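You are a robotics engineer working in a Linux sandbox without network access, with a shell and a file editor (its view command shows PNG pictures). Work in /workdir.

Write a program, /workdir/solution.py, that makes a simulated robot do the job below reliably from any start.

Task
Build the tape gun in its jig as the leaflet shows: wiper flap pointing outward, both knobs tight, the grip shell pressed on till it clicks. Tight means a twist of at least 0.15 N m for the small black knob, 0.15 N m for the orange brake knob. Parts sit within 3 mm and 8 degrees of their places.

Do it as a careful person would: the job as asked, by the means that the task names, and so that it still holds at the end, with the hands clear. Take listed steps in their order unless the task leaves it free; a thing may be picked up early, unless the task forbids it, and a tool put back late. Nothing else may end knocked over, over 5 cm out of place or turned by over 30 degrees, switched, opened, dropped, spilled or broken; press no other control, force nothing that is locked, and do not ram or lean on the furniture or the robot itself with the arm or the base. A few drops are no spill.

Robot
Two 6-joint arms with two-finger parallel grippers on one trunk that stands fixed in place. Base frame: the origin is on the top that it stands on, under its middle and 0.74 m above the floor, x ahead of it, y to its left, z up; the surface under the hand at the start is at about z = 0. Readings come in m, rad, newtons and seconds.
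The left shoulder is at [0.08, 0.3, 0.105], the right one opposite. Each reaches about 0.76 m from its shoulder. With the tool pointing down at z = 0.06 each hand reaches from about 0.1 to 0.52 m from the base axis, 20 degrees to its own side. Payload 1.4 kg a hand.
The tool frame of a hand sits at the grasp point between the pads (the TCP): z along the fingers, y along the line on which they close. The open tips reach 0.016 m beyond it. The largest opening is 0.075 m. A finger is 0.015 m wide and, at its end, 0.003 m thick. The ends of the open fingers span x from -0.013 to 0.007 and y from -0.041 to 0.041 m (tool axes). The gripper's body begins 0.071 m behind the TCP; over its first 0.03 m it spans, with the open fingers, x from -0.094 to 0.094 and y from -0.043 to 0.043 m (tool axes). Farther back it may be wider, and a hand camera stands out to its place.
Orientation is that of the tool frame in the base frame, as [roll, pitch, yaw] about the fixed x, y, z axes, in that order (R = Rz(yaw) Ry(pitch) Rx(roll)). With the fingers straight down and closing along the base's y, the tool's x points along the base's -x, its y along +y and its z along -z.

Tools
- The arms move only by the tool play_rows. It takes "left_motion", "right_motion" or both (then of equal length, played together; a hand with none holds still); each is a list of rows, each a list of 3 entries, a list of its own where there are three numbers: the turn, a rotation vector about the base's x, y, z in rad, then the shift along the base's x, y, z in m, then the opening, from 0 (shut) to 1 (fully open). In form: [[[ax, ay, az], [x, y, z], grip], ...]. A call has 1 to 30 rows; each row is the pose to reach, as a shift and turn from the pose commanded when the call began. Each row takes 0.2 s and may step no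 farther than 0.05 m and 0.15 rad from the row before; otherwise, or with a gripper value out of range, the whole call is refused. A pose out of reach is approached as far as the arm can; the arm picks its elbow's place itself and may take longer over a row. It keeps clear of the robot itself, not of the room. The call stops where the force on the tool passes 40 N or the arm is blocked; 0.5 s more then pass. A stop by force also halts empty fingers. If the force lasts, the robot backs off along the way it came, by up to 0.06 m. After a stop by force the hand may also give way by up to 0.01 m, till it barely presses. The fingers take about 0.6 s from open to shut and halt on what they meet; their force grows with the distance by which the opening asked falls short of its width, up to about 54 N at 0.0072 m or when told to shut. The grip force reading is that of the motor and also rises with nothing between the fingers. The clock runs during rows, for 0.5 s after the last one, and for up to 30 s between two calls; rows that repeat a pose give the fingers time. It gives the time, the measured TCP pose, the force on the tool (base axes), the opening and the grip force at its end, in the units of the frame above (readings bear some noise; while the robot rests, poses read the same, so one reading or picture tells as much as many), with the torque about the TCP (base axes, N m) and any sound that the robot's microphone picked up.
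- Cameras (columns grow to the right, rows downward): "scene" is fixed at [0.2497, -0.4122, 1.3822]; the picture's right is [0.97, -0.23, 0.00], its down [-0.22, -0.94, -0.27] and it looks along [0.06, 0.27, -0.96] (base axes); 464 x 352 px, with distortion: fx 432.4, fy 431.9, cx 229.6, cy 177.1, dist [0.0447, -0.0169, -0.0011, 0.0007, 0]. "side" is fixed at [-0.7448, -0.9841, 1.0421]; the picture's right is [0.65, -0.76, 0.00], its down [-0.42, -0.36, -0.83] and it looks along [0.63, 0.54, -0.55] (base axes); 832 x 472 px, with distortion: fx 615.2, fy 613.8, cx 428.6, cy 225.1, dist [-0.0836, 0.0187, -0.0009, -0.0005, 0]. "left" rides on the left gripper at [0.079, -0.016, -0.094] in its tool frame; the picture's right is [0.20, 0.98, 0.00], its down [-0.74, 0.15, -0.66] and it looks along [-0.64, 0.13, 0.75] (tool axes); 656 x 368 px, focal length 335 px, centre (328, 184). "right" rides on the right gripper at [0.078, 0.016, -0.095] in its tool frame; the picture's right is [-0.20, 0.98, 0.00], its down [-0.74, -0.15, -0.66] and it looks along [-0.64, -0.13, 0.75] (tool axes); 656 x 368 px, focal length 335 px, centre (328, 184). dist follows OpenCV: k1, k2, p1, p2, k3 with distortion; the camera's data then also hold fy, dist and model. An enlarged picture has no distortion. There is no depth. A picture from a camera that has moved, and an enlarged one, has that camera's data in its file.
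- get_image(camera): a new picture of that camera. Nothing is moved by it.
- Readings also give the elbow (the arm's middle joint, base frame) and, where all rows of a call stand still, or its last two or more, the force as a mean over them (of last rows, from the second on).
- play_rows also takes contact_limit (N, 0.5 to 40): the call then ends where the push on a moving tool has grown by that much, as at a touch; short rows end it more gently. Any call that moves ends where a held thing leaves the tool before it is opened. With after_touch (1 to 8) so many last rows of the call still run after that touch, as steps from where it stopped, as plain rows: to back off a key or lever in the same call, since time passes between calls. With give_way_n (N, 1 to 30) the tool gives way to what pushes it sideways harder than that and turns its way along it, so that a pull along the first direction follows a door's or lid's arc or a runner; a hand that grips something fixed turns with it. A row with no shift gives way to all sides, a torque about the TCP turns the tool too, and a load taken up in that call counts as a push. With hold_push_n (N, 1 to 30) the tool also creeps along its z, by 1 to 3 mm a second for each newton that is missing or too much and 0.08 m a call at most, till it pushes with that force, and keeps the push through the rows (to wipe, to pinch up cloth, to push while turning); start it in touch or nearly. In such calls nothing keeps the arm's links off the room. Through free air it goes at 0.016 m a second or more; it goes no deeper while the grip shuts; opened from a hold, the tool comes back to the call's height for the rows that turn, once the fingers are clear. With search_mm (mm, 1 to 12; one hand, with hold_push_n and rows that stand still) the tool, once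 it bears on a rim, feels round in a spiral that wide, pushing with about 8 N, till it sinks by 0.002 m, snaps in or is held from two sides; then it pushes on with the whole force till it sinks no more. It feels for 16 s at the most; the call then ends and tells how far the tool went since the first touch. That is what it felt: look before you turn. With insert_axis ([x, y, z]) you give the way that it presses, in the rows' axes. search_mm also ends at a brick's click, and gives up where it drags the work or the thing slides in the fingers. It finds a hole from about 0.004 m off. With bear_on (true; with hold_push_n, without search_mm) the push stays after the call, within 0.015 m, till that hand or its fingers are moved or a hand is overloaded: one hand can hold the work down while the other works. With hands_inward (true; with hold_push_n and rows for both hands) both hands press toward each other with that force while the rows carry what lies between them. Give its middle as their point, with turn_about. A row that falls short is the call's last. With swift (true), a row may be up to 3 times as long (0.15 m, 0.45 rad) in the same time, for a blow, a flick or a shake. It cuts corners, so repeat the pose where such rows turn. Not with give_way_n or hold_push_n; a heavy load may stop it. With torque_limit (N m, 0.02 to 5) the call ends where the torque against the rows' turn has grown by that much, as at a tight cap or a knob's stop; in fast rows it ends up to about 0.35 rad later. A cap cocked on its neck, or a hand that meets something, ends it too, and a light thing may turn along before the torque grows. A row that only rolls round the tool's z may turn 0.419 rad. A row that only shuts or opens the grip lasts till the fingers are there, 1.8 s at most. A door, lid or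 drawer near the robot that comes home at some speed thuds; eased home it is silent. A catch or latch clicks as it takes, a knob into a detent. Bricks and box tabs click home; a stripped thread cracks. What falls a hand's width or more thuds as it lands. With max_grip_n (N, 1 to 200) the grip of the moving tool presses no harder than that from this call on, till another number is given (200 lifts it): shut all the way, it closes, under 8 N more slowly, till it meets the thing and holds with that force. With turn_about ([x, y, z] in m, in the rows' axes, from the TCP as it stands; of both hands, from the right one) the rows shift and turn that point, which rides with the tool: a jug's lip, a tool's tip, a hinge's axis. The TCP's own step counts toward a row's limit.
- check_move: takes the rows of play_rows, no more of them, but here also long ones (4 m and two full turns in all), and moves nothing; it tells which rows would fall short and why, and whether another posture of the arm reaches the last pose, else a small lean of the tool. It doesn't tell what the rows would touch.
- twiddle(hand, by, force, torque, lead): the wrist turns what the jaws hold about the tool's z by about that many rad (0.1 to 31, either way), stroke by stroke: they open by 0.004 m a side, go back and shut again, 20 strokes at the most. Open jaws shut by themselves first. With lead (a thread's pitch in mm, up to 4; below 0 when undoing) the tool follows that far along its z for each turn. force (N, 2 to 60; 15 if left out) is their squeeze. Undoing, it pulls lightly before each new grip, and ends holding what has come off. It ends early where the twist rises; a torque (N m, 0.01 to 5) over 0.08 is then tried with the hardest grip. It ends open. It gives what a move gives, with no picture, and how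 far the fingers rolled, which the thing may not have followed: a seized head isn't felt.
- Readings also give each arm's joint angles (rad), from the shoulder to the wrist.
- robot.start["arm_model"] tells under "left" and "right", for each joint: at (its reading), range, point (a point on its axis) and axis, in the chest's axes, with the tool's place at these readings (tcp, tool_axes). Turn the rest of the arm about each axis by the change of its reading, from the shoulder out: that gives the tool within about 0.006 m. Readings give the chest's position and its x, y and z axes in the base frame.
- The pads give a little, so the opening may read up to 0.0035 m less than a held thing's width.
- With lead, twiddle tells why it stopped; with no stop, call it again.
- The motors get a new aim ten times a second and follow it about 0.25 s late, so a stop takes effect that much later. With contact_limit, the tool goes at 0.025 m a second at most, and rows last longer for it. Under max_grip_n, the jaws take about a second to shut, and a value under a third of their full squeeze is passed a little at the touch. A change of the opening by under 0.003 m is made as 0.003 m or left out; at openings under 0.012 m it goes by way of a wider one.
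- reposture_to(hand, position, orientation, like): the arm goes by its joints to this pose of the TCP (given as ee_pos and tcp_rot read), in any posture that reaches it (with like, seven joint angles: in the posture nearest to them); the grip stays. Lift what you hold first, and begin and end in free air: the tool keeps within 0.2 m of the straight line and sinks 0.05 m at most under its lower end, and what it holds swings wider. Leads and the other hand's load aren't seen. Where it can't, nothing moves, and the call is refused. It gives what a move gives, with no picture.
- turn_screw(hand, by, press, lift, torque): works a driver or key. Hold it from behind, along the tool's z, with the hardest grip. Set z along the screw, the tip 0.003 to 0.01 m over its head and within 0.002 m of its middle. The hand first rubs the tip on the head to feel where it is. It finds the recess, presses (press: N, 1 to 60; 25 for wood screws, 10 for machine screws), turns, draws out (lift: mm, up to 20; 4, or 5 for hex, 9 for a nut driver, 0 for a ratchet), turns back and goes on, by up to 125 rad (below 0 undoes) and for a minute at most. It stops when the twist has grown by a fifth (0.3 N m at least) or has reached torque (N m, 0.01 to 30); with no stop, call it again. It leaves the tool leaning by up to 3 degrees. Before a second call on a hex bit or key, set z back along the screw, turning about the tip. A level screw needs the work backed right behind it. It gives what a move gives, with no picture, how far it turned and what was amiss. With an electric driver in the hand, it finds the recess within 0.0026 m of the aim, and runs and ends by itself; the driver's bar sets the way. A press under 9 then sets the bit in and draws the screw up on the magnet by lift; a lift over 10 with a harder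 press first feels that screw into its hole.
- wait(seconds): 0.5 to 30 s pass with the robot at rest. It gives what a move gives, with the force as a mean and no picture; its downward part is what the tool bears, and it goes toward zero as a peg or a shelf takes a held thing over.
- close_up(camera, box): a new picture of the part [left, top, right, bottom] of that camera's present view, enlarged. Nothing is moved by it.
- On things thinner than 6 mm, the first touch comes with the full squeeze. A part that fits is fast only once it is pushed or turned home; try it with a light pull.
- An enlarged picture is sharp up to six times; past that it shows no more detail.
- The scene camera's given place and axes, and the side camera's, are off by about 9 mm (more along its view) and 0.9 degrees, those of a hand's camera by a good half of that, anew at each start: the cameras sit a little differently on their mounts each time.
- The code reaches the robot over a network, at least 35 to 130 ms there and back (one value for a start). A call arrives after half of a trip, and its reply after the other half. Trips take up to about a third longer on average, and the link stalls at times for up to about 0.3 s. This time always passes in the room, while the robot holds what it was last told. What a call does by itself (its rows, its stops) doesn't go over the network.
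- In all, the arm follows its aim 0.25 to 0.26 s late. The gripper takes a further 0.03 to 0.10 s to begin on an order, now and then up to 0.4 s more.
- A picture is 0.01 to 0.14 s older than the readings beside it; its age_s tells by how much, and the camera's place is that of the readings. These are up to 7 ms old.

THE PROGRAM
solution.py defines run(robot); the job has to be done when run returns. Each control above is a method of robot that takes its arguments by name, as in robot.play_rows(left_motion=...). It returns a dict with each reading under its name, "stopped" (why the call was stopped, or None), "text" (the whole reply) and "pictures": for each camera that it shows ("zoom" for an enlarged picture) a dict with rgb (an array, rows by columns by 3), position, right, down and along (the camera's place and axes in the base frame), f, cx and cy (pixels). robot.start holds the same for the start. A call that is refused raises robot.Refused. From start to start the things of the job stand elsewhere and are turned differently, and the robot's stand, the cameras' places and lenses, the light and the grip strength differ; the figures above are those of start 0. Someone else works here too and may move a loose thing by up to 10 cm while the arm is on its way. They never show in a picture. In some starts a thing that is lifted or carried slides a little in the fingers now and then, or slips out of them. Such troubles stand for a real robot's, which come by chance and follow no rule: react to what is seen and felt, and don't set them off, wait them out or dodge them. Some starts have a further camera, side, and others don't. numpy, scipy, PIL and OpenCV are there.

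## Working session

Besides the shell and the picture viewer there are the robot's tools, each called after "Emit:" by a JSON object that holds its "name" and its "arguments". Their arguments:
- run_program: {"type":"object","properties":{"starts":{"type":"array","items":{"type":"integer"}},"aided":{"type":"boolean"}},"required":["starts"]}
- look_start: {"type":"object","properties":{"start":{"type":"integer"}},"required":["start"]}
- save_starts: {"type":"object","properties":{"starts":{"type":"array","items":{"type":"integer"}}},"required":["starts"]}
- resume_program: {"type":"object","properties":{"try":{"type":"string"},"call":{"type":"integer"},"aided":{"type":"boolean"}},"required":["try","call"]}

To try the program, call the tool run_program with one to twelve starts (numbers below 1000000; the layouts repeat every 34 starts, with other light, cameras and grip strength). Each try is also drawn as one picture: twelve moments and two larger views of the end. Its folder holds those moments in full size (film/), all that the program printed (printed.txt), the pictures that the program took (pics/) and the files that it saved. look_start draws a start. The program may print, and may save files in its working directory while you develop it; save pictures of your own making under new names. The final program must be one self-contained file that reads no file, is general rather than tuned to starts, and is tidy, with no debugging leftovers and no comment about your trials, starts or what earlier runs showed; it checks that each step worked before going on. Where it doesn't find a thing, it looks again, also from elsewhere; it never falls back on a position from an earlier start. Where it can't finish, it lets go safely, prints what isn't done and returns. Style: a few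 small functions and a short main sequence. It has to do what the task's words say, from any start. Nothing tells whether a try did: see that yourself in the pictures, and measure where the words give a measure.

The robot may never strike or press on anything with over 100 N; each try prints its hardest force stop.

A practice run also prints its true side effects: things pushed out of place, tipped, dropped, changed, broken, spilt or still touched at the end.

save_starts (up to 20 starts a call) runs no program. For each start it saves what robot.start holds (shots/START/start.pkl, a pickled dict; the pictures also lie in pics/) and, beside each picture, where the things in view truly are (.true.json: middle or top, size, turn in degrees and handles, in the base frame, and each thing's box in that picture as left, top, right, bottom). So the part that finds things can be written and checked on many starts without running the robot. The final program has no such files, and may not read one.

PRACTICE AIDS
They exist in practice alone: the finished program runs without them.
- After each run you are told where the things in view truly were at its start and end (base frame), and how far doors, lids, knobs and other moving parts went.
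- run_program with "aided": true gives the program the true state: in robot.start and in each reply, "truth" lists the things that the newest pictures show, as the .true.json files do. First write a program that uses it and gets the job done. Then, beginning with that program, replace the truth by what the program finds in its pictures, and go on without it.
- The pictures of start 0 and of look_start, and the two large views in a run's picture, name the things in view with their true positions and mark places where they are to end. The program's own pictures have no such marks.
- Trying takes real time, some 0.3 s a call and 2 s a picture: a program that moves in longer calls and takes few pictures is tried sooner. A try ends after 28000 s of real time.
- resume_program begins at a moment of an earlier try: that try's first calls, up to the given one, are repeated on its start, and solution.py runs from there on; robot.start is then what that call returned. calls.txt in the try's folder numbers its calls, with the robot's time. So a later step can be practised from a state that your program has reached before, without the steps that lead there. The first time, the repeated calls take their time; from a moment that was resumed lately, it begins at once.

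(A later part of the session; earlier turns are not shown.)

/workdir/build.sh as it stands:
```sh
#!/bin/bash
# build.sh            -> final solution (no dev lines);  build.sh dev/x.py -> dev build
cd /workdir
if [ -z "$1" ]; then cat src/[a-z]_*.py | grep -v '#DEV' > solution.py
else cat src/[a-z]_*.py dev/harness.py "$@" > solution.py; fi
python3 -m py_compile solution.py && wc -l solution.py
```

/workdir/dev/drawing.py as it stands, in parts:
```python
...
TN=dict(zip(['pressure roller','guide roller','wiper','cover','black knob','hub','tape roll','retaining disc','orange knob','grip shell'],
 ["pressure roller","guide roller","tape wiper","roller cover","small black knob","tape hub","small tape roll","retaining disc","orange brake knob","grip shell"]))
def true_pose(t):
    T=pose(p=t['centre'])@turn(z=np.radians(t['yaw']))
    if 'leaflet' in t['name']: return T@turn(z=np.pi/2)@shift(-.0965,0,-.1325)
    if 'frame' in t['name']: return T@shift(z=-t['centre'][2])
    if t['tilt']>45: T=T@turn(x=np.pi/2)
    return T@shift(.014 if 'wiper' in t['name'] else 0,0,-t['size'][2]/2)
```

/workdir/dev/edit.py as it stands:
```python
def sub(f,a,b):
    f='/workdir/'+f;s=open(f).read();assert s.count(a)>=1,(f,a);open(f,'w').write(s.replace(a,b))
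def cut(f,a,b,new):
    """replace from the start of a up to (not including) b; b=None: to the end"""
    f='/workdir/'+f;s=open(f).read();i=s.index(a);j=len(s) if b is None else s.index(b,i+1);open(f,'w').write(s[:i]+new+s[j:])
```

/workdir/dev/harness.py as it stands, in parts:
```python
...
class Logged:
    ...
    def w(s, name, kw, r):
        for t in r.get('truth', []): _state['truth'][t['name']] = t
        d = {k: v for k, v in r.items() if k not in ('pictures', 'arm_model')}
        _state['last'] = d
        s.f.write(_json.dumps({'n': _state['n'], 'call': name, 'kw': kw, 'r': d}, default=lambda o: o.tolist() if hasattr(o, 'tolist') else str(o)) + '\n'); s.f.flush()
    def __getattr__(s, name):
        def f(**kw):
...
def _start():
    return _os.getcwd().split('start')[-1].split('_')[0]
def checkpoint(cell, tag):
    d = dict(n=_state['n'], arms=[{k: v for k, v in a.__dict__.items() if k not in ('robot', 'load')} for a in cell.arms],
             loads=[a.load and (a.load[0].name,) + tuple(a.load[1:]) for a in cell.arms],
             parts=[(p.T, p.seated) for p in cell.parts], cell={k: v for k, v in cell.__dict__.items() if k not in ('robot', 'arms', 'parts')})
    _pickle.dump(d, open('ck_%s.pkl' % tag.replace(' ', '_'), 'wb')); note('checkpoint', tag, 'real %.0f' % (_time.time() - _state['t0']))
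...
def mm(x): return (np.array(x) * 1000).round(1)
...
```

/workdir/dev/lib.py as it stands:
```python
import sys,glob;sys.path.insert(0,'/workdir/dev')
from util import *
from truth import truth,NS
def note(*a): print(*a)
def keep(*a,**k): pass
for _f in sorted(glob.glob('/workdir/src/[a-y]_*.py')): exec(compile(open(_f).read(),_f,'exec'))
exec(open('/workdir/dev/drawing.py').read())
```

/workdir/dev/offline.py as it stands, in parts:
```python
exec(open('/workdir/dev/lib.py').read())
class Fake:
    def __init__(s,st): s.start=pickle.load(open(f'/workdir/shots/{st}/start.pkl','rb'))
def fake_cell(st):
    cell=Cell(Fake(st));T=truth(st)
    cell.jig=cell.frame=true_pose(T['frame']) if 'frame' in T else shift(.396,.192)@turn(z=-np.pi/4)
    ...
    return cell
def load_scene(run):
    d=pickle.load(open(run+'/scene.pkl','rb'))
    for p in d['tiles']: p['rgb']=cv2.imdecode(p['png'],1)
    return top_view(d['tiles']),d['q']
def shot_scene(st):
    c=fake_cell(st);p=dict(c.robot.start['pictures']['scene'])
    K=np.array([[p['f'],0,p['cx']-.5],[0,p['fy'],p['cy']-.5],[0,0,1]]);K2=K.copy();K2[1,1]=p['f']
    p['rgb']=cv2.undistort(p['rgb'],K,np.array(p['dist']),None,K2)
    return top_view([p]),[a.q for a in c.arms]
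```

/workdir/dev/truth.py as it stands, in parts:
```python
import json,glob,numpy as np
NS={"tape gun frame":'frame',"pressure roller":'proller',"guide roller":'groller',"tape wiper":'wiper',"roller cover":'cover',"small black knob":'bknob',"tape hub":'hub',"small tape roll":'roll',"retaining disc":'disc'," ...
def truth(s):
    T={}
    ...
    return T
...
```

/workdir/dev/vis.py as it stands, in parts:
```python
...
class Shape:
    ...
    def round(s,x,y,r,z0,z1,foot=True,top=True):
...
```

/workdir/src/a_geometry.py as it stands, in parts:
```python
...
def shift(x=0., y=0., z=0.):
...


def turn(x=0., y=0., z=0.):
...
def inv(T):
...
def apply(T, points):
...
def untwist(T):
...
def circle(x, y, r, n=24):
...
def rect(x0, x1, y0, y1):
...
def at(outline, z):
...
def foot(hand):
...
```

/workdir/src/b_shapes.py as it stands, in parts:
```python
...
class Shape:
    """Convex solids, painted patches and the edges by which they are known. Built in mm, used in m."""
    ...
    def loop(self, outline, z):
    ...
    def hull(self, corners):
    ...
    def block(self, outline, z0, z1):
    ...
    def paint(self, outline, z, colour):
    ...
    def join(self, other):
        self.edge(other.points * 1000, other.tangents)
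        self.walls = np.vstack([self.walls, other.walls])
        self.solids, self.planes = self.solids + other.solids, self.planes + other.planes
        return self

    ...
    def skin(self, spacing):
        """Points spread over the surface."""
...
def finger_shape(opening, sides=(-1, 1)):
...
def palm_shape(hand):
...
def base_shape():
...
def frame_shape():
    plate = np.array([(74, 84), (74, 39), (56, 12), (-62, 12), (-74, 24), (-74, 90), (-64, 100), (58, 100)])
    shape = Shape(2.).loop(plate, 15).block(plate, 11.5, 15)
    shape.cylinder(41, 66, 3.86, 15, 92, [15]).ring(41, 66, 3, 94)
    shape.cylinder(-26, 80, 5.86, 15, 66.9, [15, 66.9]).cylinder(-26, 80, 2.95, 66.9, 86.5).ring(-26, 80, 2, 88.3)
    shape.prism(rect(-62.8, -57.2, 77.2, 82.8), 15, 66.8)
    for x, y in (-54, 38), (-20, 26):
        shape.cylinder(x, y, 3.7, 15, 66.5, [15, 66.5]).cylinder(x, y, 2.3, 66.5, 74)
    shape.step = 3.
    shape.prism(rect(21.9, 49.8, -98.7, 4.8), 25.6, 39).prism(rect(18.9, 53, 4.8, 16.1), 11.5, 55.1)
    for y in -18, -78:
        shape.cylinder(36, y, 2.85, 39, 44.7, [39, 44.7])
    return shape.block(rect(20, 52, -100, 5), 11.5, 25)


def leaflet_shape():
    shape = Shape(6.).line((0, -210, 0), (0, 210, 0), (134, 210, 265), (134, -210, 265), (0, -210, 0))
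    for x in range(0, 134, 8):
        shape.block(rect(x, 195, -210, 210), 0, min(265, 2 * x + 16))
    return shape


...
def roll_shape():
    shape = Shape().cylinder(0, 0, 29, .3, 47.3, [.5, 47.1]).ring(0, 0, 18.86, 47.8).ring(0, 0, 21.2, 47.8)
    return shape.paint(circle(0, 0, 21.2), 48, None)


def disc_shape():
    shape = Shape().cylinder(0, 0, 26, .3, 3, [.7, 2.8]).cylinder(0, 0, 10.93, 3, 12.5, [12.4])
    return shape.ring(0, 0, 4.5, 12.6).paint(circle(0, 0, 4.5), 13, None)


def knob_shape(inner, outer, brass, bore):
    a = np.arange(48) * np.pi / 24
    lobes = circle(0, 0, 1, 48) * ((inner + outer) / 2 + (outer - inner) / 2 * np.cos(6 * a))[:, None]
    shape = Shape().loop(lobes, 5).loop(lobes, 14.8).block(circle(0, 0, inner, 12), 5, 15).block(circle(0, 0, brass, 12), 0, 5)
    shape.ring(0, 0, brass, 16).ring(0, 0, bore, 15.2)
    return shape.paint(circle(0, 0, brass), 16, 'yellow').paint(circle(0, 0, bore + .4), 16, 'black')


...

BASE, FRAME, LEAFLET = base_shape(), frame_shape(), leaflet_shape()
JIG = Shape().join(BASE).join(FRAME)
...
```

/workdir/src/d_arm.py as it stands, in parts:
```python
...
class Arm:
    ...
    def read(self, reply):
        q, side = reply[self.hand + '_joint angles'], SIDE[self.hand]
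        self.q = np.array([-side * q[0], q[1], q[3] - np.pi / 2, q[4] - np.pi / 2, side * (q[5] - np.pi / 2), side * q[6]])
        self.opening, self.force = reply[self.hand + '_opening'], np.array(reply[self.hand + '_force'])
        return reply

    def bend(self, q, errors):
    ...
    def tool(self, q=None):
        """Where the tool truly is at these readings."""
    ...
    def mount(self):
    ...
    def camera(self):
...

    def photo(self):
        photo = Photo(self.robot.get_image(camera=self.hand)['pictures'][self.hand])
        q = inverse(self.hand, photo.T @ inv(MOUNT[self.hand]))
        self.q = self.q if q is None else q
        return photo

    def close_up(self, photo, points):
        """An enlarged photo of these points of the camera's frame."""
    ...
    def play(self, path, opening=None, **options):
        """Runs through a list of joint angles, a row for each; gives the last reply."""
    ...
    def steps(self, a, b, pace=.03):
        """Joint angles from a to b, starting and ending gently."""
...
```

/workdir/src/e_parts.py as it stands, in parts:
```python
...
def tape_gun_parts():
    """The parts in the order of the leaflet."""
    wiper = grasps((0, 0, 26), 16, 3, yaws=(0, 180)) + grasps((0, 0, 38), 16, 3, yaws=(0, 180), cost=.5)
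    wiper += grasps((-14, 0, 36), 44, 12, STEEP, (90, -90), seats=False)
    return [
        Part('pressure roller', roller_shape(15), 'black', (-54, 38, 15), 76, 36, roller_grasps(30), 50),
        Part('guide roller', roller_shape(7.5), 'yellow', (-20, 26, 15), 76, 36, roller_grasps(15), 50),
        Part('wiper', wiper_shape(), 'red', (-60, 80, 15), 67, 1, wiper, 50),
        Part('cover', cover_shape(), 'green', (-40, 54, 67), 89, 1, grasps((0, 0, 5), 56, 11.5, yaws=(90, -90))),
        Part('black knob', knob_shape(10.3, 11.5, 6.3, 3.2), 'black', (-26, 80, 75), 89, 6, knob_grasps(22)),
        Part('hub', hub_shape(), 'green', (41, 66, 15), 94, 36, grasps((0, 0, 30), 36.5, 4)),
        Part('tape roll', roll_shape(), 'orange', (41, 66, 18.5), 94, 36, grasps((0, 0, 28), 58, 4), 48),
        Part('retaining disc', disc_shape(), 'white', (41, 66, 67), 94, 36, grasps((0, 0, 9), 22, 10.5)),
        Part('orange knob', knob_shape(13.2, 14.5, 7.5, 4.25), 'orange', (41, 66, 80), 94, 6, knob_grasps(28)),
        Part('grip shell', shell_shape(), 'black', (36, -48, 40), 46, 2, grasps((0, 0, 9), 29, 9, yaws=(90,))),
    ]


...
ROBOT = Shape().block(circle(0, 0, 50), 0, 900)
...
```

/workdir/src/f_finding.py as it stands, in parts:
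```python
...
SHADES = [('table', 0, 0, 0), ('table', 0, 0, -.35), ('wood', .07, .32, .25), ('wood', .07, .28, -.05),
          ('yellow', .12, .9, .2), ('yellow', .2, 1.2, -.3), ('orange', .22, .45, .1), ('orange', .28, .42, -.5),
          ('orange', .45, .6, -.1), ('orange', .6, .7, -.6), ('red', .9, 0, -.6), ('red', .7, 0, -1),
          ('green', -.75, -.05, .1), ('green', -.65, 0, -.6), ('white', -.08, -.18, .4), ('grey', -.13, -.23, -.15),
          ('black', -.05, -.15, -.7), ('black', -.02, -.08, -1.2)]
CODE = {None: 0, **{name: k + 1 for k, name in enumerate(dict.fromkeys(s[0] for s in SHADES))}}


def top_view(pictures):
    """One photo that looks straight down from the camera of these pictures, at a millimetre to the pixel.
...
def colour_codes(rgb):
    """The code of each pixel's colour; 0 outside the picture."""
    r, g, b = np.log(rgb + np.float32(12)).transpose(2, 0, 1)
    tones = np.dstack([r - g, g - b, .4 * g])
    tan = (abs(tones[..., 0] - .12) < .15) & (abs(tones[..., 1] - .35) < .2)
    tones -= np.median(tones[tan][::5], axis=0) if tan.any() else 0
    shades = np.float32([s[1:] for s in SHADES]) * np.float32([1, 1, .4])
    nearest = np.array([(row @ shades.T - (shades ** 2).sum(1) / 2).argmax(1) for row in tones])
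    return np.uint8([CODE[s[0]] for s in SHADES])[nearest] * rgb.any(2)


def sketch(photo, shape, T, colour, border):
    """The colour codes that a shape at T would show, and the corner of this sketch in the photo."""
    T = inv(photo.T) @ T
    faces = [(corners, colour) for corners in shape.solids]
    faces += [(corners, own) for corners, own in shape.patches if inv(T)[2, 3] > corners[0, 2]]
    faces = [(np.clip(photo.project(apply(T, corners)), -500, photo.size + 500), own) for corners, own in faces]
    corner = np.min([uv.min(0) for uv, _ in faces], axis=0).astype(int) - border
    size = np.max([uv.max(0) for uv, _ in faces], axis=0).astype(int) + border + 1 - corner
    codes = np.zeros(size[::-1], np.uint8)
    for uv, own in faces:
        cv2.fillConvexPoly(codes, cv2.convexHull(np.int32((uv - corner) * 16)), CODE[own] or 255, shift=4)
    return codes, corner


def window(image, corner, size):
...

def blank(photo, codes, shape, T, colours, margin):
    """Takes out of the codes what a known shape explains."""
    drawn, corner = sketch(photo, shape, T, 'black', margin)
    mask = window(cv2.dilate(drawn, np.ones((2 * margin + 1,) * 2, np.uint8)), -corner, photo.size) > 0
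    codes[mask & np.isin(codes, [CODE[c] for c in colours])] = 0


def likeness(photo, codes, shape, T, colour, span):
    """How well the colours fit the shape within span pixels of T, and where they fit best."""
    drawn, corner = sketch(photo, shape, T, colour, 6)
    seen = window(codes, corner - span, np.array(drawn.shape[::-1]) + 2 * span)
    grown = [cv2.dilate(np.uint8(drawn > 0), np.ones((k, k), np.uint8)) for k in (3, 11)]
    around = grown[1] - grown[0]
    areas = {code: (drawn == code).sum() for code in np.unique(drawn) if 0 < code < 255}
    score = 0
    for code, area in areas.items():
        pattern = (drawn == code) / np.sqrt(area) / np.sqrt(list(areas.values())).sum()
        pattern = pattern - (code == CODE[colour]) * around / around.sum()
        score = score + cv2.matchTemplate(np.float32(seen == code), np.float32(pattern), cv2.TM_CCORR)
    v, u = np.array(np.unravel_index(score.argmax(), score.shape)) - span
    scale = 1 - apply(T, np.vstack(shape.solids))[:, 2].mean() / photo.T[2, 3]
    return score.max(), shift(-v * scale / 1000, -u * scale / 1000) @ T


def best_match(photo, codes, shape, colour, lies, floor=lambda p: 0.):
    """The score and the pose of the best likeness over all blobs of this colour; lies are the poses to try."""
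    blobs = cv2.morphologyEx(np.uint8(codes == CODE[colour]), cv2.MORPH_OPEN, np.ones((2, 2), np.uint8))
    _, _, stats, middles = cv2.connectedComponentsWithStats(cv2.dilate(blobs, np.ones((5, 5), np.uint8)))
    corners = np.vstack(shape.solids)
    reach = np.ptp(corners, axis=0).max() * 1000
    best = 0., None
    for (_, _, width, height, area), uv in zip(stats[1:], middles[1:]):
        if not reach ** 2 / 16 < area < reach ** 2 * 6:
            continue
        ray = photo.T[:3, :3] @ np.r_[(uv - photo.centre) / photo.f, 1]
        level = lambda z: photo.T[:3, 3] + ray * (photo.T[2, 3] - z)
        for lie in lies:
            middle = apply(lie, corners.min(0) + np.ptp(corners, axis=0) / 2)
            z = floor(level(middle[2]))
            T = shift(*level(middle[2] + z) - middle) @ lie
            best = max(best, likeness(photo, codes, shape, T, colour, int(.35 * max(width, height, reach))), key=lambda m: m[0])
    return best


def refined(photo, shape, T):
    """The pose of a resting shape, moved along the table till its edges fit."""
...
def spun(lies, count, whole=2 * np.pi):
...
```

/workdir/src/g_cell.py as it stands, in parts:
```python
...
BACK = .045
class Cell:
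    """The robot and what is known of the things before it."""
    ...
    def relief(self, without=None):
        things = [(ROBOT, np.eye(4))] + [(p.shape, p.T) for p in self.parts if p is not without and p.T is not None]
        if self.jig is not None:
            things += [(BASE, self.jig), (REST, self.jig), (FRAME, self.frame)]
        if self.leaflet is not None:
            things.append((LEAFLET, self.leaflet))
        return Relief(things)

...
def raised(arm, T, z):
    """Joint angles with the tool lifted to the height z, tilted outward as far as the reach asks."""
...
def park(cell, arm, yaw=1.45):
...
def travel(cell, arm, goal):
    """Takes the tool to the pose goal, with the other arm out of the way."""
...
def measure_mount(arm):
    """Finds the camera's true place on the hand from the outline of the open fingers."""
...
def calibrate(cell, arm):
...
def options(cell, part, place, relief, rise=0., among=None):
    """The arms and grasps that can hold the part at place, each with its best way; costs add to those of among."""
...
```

View /workdir/view/a.png

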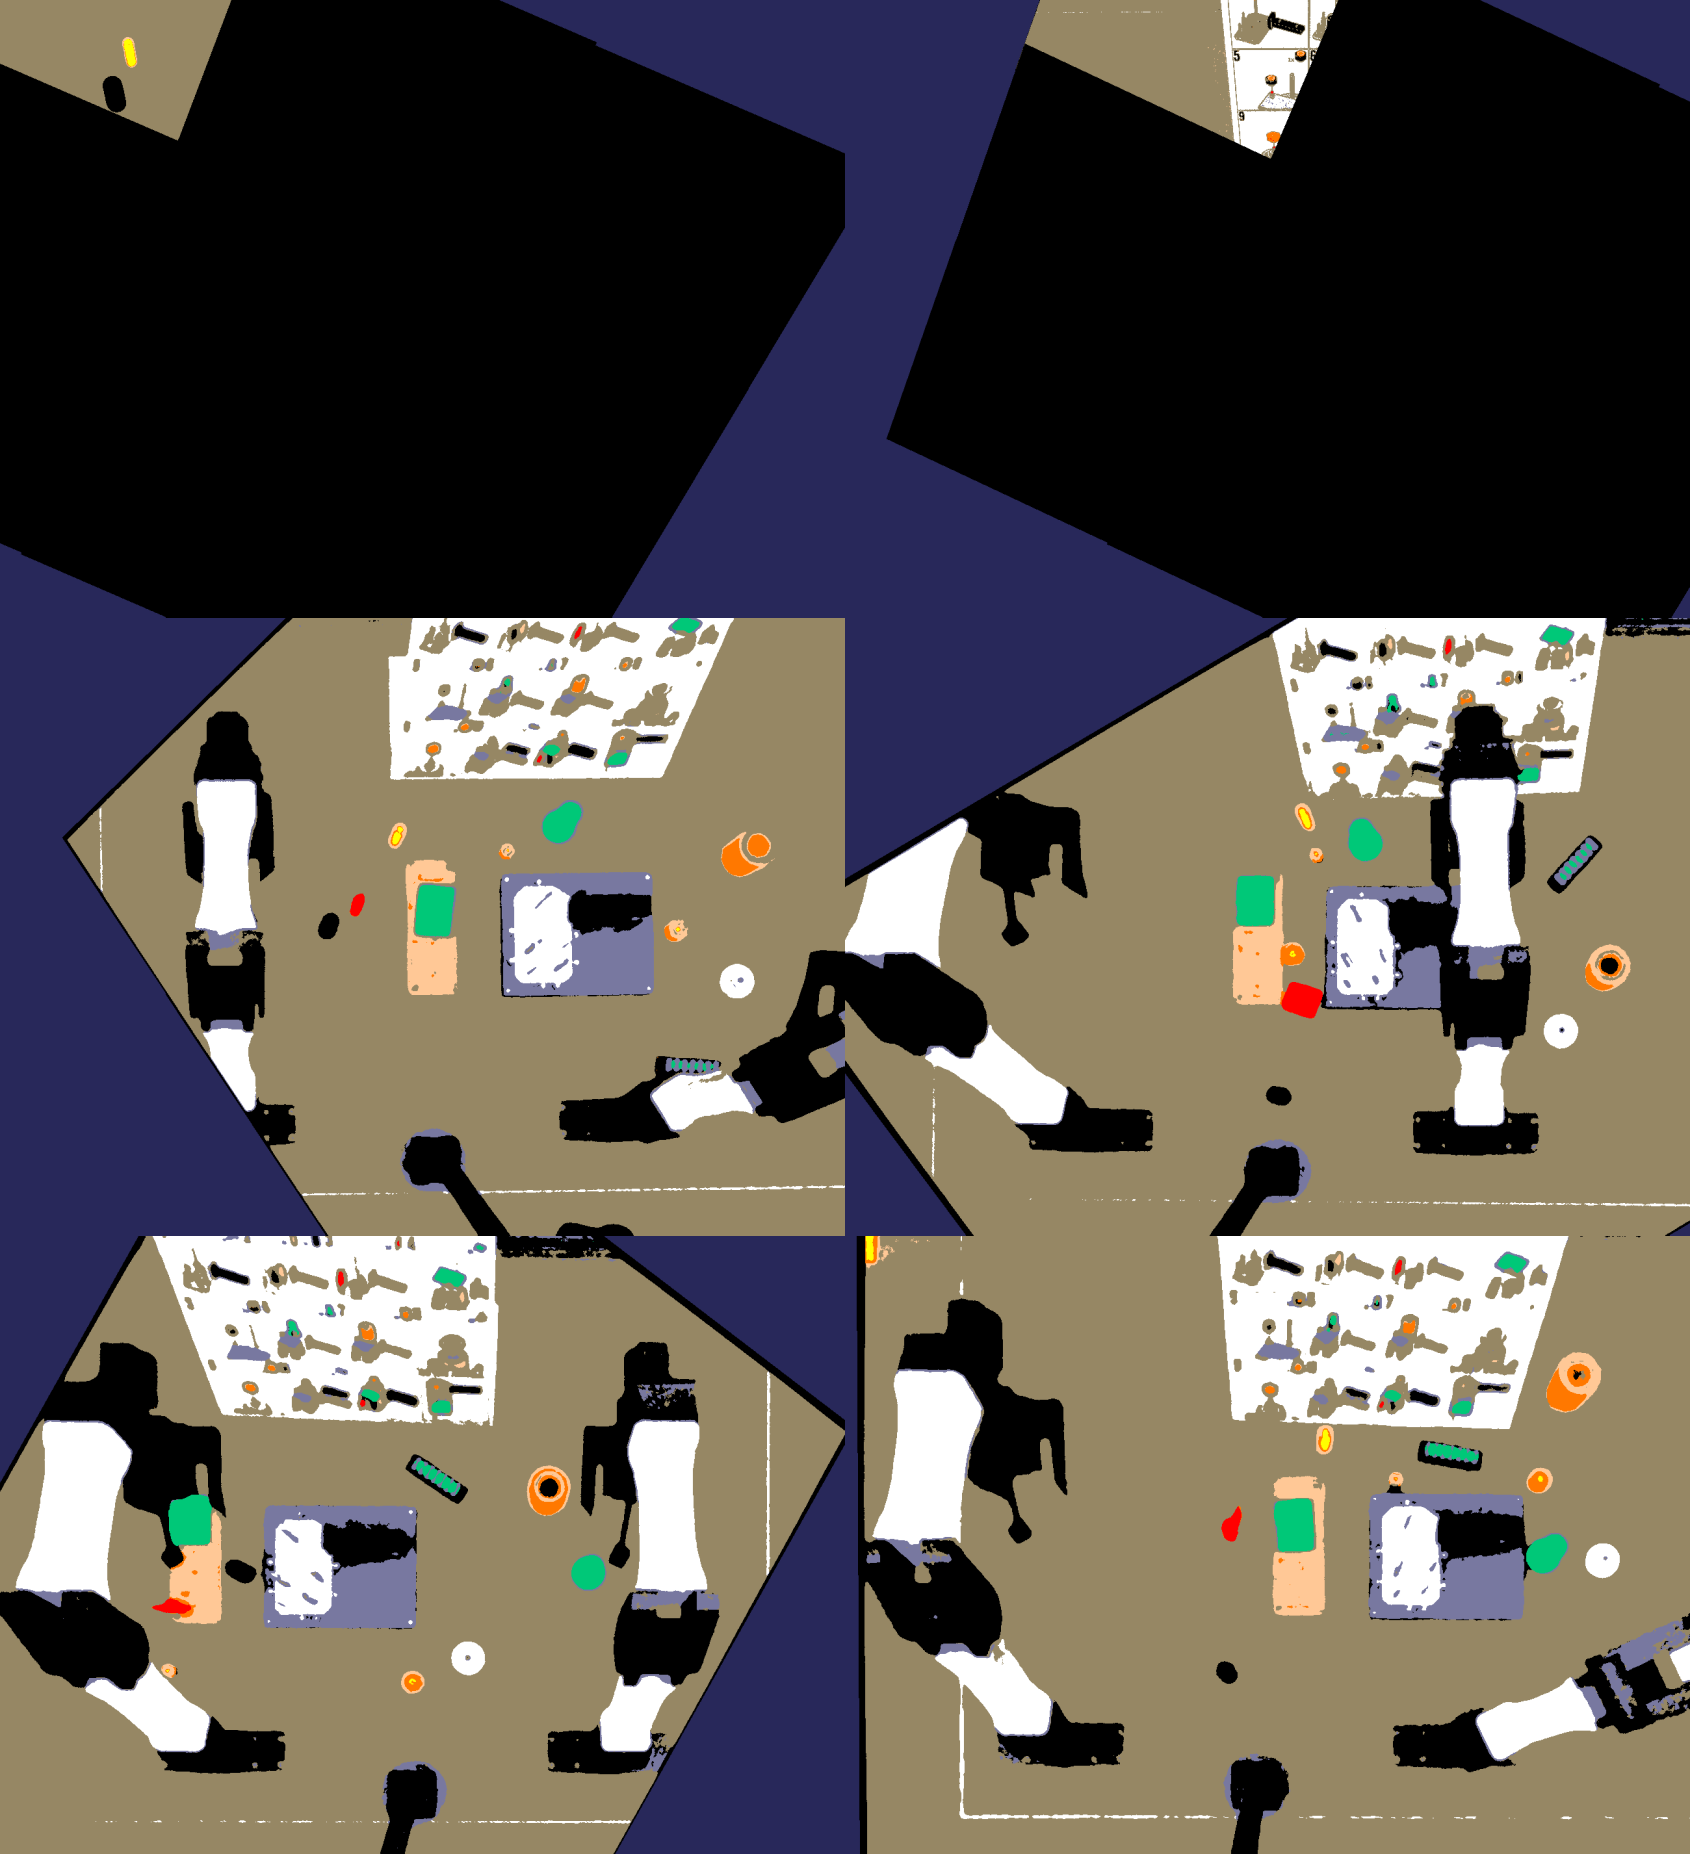

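```bash
cd /workdir; python3 - <<'EOF'
import sys;sys.path.insert(0,'dev')
from edit import *
f='src/f_finding.py'
sub(f,"""CODE = {None: 0, **{name: k + 1 for k, name in enumerate(dict.fromkeys(s[0] for s in SHADES))}}
""","""CODE = dict(table=0, wood=1, yellow=2, orange=4, red=8, green=16, white=32, grey=64, black=128)
CODE.update(amber=1 | 4, brass=1 | 2 | 4, dark=64 | 128, neutral=32 | 64 | 128, any=255)
""")
sub(f,'''"""The code of each pixel's colour; 0 outside the picture."""''','''"""The code of each pixel's colour."""''')
sub(f,"CODE[own] or 255","CODE[own]")
sub(f,'''def blank(photo, codes, shape, T, colours, margin):
    """Takes out of the codes what a known shape explains."""
    drawn, corner = sketch(photo, shape, T, 'black', margin)
    mask = window(cv2.dilate(drawn, np.ones((2 * margin + 1,) * 2, np.uint8)), -corner, photo.size) > 0
    codes[mask & np.isin(codes, [CODE[c] for c in colours])] = 0
''','''def blank(photo, codes, shape, T, colour, margin):
    """Takes out of the codes what a known shape explains."""
    drawn, corner = sketch(photo, shape, T, colour, margin)
    for code in np.unique(drawn)[1:]:
        mask = cv2.dilate(np.uint8(drawn == code), np.ones((2 * margin + 1,) * 2, np.uint8))
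        codes &= ~(window(mask, -corner, photo.size) * code)
''')
sub(f,"np.float32(seen == code)","np.float32(seen & code > 0)")
sub(f,"np.uint8(codes == CODE[colour])","np.uint8(codes & CODE[colour] > 0)")
f='src/b_shapes.py'
sub(f,"circle(0, 0, 21.2), 48, None","circle(0, 0, 21.2), 48, 'any'")
sub(f,"circle(0, 0, 4.5), 13, None","circle(0, 0, 4.5), 13, 'any'")
sub(f,"16, 'yellow').paint(circle(0, 0, bore + .4), 16, 'black')","16, 'brass').paint(circle(0, 0, bore + .4), 16, 'any')")
sub(f,"shape = Shape(2.).loop(plate, 15).block(plate, 11.5, 15)","shape = Shape(2.).loop(plate, 15).block(plate, 11.5, 15).paint(plate, 15, 'white').paint(rect(20, 52, -99, 16), 39, 'black')")
sub(f,"self.solids, self.planes = self.solids + other.solids, self.planes + other.planes","self.solids, self.planes, self.patches = self.solids + other.solids, self.planes + other.planes, self.patches + other.patches")
sub(f,"""    for x in range(0, 134, 8):
        shape.block(rect(x, 195, -210, 210), 0, min(265, 2 * x + 16))
    return shape
""","""    return shape.hull([(x, y, z) for x, z in ((0, 0), (134, 265), (138, 263), (4, 0)) for y in (-210, 210)])


def stand_shape():
    \"\"\"The room that the leaflet and its stand take.\"\"\"
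    shape = Shape()
    for x in range(0, 134, 8):
        shape.block(rect(x, 195, -210, 210), 0, min(265, 2 * x + 16))
    return shape
""")
sub(f,"BASE, FRAME, LEAFLET = base_shape(), frame_shape(), leaflet_shape()","BASE, FRAME, LEAFLET, STAND = base_shape(), frame_shape(), leaflet_shape(), stand_shape()")
sub('src/g_cell.py',"things.append((LEAFLET, self.leaflet))","things.append((STAND, self.leaflet))")
sub('src/e_parts.py',"roll_shape(), 'orange'","roll_shape(), 'amber'")
sub('src/d_arm.py',"""        self.opening, self.force = reply[self.hand + '_opening'], np.array(reply[self.hand + '_force'])
""","""        self.opening, self.force = reply[self.hand + '_opening'], np.array(reply[self.hand + '_force'])
        self.elbow = np.array(reply[self.hand + '_elbow'])
""")
sub('src/d_arm.py',"""    def photo(self):""","""    def body(self):
        \"\"\"A rough shape of the whole arm.\"\"\"
        T, shape = self.tool(), Shape()
        joints = [foot(self.hand), foot(self.hand) + (0, 0, .105), self.elbow, *apply(T, np.array([[-.044, 0, -.24], [-.044, 0, -.12]]))]
        for ends in zip(joints, joints[1:]):
            shape.hull(np.vstack([at(circle(0, 0, 45, 8), z) + end * 1000 for z in (-30, 30) for end in ends]))
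        for corners in palm_shape(self.hand).solids + finger_shape(self.opening).solids:
            shape.hull(apply(T, corners) * 1000)
        return shape

    def photo(self):""")
open('src/g_survey.py','w').write('''# ---------------------------------------------------------------- looking about

def scene_view(robot):
    """A top view of the table, put together from enlarged pictures of the scene camera."""
    pictures = [robot.get_image(camera='scene')['pictures']['scene']]
    size = np.tile(pictures[0]['rgb'].shape[1::-1], 2)
    for u in 0, .32, .64:
        for v in 0, .32, .64:
            box = (np.array([u, v, u + .36, v + .36]) * size).round().astype(int).tolist()
            pictures.append(robot.close_up(camera='scene', box=box)['pictures']['zoom'])
    keep_scene(pictures)  #DEV
    return top_view(pictures)


def find_fixtures(cell, photo, codes):
    """Finds the leaflet and the jig where they are not yet known."""
    if cell.leaflet is None:
        score, T = best_match(photo, codes, LEAFLET, 'white', [turn(z=a) for a in np.arange(-1.2, 1.21, .08)])
        note('leaflet', round(score, 2))  #DEV
        if score > .2:
            cell.leaflet = refined(photo, LEAFLET, refined(photo, LEAFLET, T))
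    if cell.jig is None:
        score, T = best_match(photo, codes, JIG, 'dark', spun([np.eye(4)], 60))
        note('jig', round(score, 2))  #DEV
        if score > .6:
            cell.jig = cell.frame = refined(photo, JIG, refined(photo, JIG, T))


''')
EOF
cat > dev/t.py <<'EOF'
exec(open('/workdir/dev/offline.py').read())
import time
out=[]
def note(*a): out.append(a[1])
for st in range(0,40):
    t=time.time();out=[]
    ph,q=shot_scene(st);tr=fake_cell(st);cell=Cell(tr.robot);codes=colour_codes(ph.rgb)
    for a in cell.arms: blank(ph,codes,a.body(),np.eye(4),'neutral',12)
    blank(ph,codes,ROBOT,np.eye(4),'neutral',20)
    find_fixtures(cell,ph,codes)
    f=lambda A,B: None if A is None or B is None else (untwist(inv(A)@B)[[0,1,5]]*1000).round()
    print(st,out,f(tr.jig,cell.jig),f(None if tr.leaflet is None else inv(tr.jig)@tr.leaflet,None if cell.jig is None or cell.leaflet is None else inv(cell.jig)@cell.leaflet),round(time.time()-t,1))
EOF
python3 dev/t.py
```

```text
0 [np.float32(0.46), np.float32(0.68)] [  7.   7. -13.] [ 48.  48. 115.] 10.8
1 [np.float32(0.58), np.float32(0.82)] [-2.  6. -7.] [ 49. -43. 416.] 9.1
2 [np.float32(0.58), np.float32(0.93)] [ 3.  1. 20.] None 5.8
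3 [np.float32(0.49), np.float32(0.92)] [16. -3. 20.] None 7.2
4 [np.float32(0.49), np.float32(0.49)] None None 6.4
5 [np.float32(0.66), np.float32(0.95)] [ 9. 18. 12.] [-18. -12. -11.] 6.3
6 [np.float32(0.54), np.float32(0.55)] None None 6.3
7 [np.float32(0.6), np.float32(0.94)] [-7. 10.  8.] [ 2. -1. -5.] 6.6
8 [np.float32(0.55), np.float32(0.59)] None None 8.0
9 [np.float32(0.55), np.float32(0.42)] None None 6.2
10 [np.float32(0.55), np.float32(0.82)] [-3. 14.  3.] [ -16.   11. -124.] 5.8
11 [np.float32(0.61), np.float32(0.75)] [ 22.   7. -15.] [ 1. -8. 46.] 7.1
12 [np.float32(0.56), np.float32(0.87)] [-11.  -8.  -0.] [10. -2.  9.] 4.2
13 [np.float32(0.61), np.float32(0.9)] [2. 9. 1.] [-29. -13.  98.] 9.6
14 [np.float32(0.28), np.float32(0.36)] None None 3.6
15 [np.float32(0.54), np.float32(0.84)] [-3. -1. -1.] [13. -2.  1.] 9.5
16 [np.float32(0.58), np.float32(0.89)] [  2. -12.  -2.] [ 8. -4. 19.] 5.9
17 [np.float32(0.49), np.float32(0.66)] [-33.  12.  -4.] [ 1. -2. 19.] 4.5
18 [np.float32(0.6), np.float32(0.91)] [ -4. -13.   5.] None 6.5
19 [np.float32(0.68), np.float32(0.94)] [8. 9. 9.] [ -5.  -4. -10.] 6.0
20 [np.float32(0.54), np.float32(0.91)] [-6.  6. -5.] [ 0. -1. -5.] 6.1
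21 [np.float32(0.62), np.float32(0.92)] [ 11. -31.   3.] [-14.  -4.  64.] 6.5
22 [np.float32(0.52), np.float32(0.93)] [-11.  34.   1.] [ 1. -0. -4.] 7.7
23 [np.float32(0.65), np.float32(0.95)] [-0. 24. -5.] [  3.   0. -16.] 8.2
24 [np.float32(0.48), np.float32(0.89)] [  5. -11. -22.] [2. 6. 4.] 8.5
25 [np.float32(0.56), np.float32(0.86)] [  4.  -4. -17.] [ -2.   1. -11.] 6.8
26 [np.float32(0.62), np.float32(0.95)] [ 7. 12.  3.] [ 4. -2.  1.] 5.8
27 [np.float32(0.45), np.float32(0.91)] [  6. -20.   6.] [ 35.   2. 118.] 9.5
28 [np.float32(0.6), np.float32(0.94)] [-12.  -4.   6.] [ -20.   18. -127.] 12.6
29 [np.float32(0.65), np.float32(0.91)] [ -4. -28.  10.] [  1.  -0. -12.] 9.4
30 [np.float32(0.5), np.float32(0.64)] [-0. -4. -4.] [ 5. -3. 44.] 5.7
31 [np.float32(0.55), np.float32(0.38)] None None 8.2
32 [np.float32(0.41), np.float32(0.96)] [-11.  13.   3.] [ -33.   88. -533.] 4.9
33 [np.float32(0.52), np.float32(0.89)] [9. 9. 2.] None 8.9
34 [np.float32(0.49), np.float32(0.71)] [-2. 11. -9.] [  0. -15. 139.] 9.8
35 [np.float32(0.41), np.float32(0.92)] [-1. 10. -8.] [ -15.   -6. -130.] 5.3
36 [np.float32(0.65), np.float32(0.94)] [  7. -17.   9.] None 8.8
37 [np.float32(0.55), np.float32(0.96)] [ 7. -8.  9.] None 5.0
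38 [np.float32(0.47), np.float32(0.88)] [ 5. 20. 13.] [ -5.   3. -38.] 7.3
39 [np.float32(0.67), np.float32(0.93)] [ -8. -14.  16.] [-1. -2. -3.] 8.0
```

```bash
cd /workdir; python3 - <<'EOF'
import sys;sys.path.insert(0,'dev')
from edit import *
f='src/g_survey.py'
cut(f,"def find_fixtures","    if cell.jig is None:",'''def find_leaflet(photo, codes):
    """The pose of the leaflet, the largest white thing; what lies outside the picture counts half as white."""
    white = np.uint8(codes == CODE['white'])
    outlines = cv2.findContours(cv2.morphologyEx(white, cv2.MORPH_CLOSE, np.ones((5, 5))), cv2.RETR_EXTERNAL, cv2.CHAIN_APPROX_SIMPLE)[0]
    sheet = np.uint8(np.indices(white.shape).sum(0) % 2 * ~photo.rgb.any(2) * CODE['white'])
    cv2.fillConvexPoly(sheet, cv2.convexHull(max(outlines, key=cv2.contourArea, default=np.zeros((1, 1, 2), np.int32))), CODE['white'])
    score, T = best_match(photo, sheet, LEAFLET, 'white', [turn(z=a) for a in np.arange(-1.2, 1.21, .07)])
    note('leaflet', round(score, 2))  #DEV
    return refined(photo, LEAFLET, refined(photo, LEAFLET, T)) if score > .55 else None


def find_fixtures(cell, photo, codes):
    """Finds the leaflet and the jig where they are not yet known."""
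    if cell.leaflet is None:
        cell.leaflet = find_leaflet(photo, codes)
''')
EOF
cat dev/edit.py; sed -n 25,40p src/g_survey.py; sed -i 's/out.append(a\[1\])/out.append(float("%.2f"%a[1]))/; s/range(0,40)/(0,1,10,13,21,27,28,30,32,34,35,38,5,11)/' dev/t.py; python3 dev/t.py
```

```text
def sub(f,a,b):
    f='/workdir/'+f;s=open(f).read();assert s.count(a)>=1,(f,a);open(f,'w').write(s.replace(a,b))
def cut(f,a,b,new):
    """replace from the start of a up to (not including) b; b=None: to the end"""
    f='/workdir/'+f;s=open(f).read();i=s.index(a);j=len(s) if b is None else s.index(b,i+1);open(f,'w').write(s[:i]+new+s[j:])

def find_fixtures(cell, photo, codes):
    """Finds the leaflet and the jig where they are not yet known."""
    if cell.leaflet is None:
        cell.leaflet = find_leaflet(photo, codes)
    if cell.jig is None:
        score, T = best_match(photo, codes, JIG, 'dark', spun([np.eye(4)], 60))
        note('jig', round(score, 2))  #DEV
        if score > .6:
            cell.jig = cell.frame = refined(photo, JIG, refined(photo, JIG, T))


0 [0.47, 0.68] [  7.   7. -13.] None 10.7
1 [0.64, 0.82] [-2.  6. -7.] [ 39. -41. 370.] 7.2
10 [0.73, 0.82] [-3. 14.  3.] [-63. -17.  40.] 4.9
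13 [0.65, 0.9] [2. 9. 1.] [-11.  10. -79.] 7.4
21 [0.84, 0.92] [ 11. -31.   3.] [-7. -1. 30.] 6.2
27 [0.6, 0.91] [  6. -20.   6.] [-5. -6. 69.] 9.2
28 [0.66, 0.94] [-12.  -4.   6.] [ -34.   23. -127.] 11.3
30 [0.57, 0.64] [-0. -4. -4.] [  4.  91. -57.] 6.1
32 [0.51, 0.96] [-11.  13.   3.] None 4.7
34 [0.47, 0.71] [-2. 11. -9.] None 10.3
35 [0.55, 0.92] [-1. 10. -8.] None 5.3
38 [0.64, 0.88] [ 5. 20. 13.] [  4.   2. -21.] 9.2
5 [0.72, 0.95] [ 9. 18. 12.] [ -6. -18.  55.] 7.9
11 [0.73, 0.75] [ 22.   7. -15.] [-2. -8. 36.] 8.0
```

```bash
cd /workdir; cat >> dev/harness.py <<'EOF'
def keep_scene(pictures):
    _state['scenes'] = _state.get('scenes', 0) + 1
    ps = [dict({k: v for k, v in p.items() if k != 'rgb'}, png=cv2.imencode('.png', p['rgb'])[1]) for p in pictures]
    _pickle.dump(dict(tiles=ps, last=_state['last'], reading=_state.get('reading')), open('scene%d.pkl' % _state['scenes'], 'wb'))
EOF
python3 - <<'EOF'
import sys;sys.path.insert(0,'dev')
from edit import *
sub('dev/harness.py',"        _state['last'] = d\n","        _state['last'] = d\n        if 'left_opening' in d: _state['reading'] = d\n")
cut('dev/offline.py',"def load_scene","def shot_scene",'''def load_scene(run,k=1):
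    d=pickle.load(open(run+'/scene%d.pkl'%k,'rb'))
    for p in d['tiles']: p['rgb']=cv2.imdecode(p['png'],1)
    f=Fake.__new__(Fake);f.start=d['reading']
    return top_view(d['tiles']),Cell(f)
''')
EOF
cat > dev/x5.py <<'EOF'
def run(robot):
    robot=Logged(robot);cell=Cell(robot)
    for arm in cell.arms:
        arm.play(arm.steps(arm.aim,raised(arm,arm.tool(),.19)));park(cell,arm);measure_mount(arm)
    ph=scene_view(robot)
    from truth import truth
    T=truth(int(_start()))
    cell.jig=cell.frame=true_pose(T['frame'])
    cell.leaflet=true_pose(T['leaflet']) if 'leaflet' in T else find_leaflet(ph,colour_codes(ph.rgb))
    for p in cell.parts: p.T=true_pose(T[NS[TN[p.name]]])
    for arm in cell.arms:
        calibrate(cell,arm);note(arm.hand,mm(arm.errors))
    checkpoint(cell,'cal');out=[]
    for part in cell.parts:
        found=options(cell,part,part.T,cell.relief(part))
        if not found: continue
        arm,grasp,way=min(found,key=lambda o:o[2].cost+(o[0].parked>0)*2)
        try: travel(cell,arm,way.T[0]@shift(z=-BACK))
        except Trouble as e: note(e);continue
        photo=arm.photo();camera=arm.camera();zoom=arm.close_up(photo,apply(inv(camera)@part.T,part.skin*1.5-part.skin.mean(0)*.5))
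        out.append(dict(name=part.name,hand=arm.hand,camera=camera,T=part.T,mount=arm.mount(),opening=arm.opening,others=[(p.name,p.T) for p in cell.parts],photos=[dict(png=cv2.imencode('.png',p.rgb)[1],f=p.f,centre=p.centre,zoom=p.zoom,T=p.T) for p in (photo,zoom)]))
    _pickle.dump(out,open('hover.pkl','wb'));print(len(out),round(_time.time()-_state['t0']))
EOF
./build.sh dev/x5.py
```

```text
1342 solution.py
```

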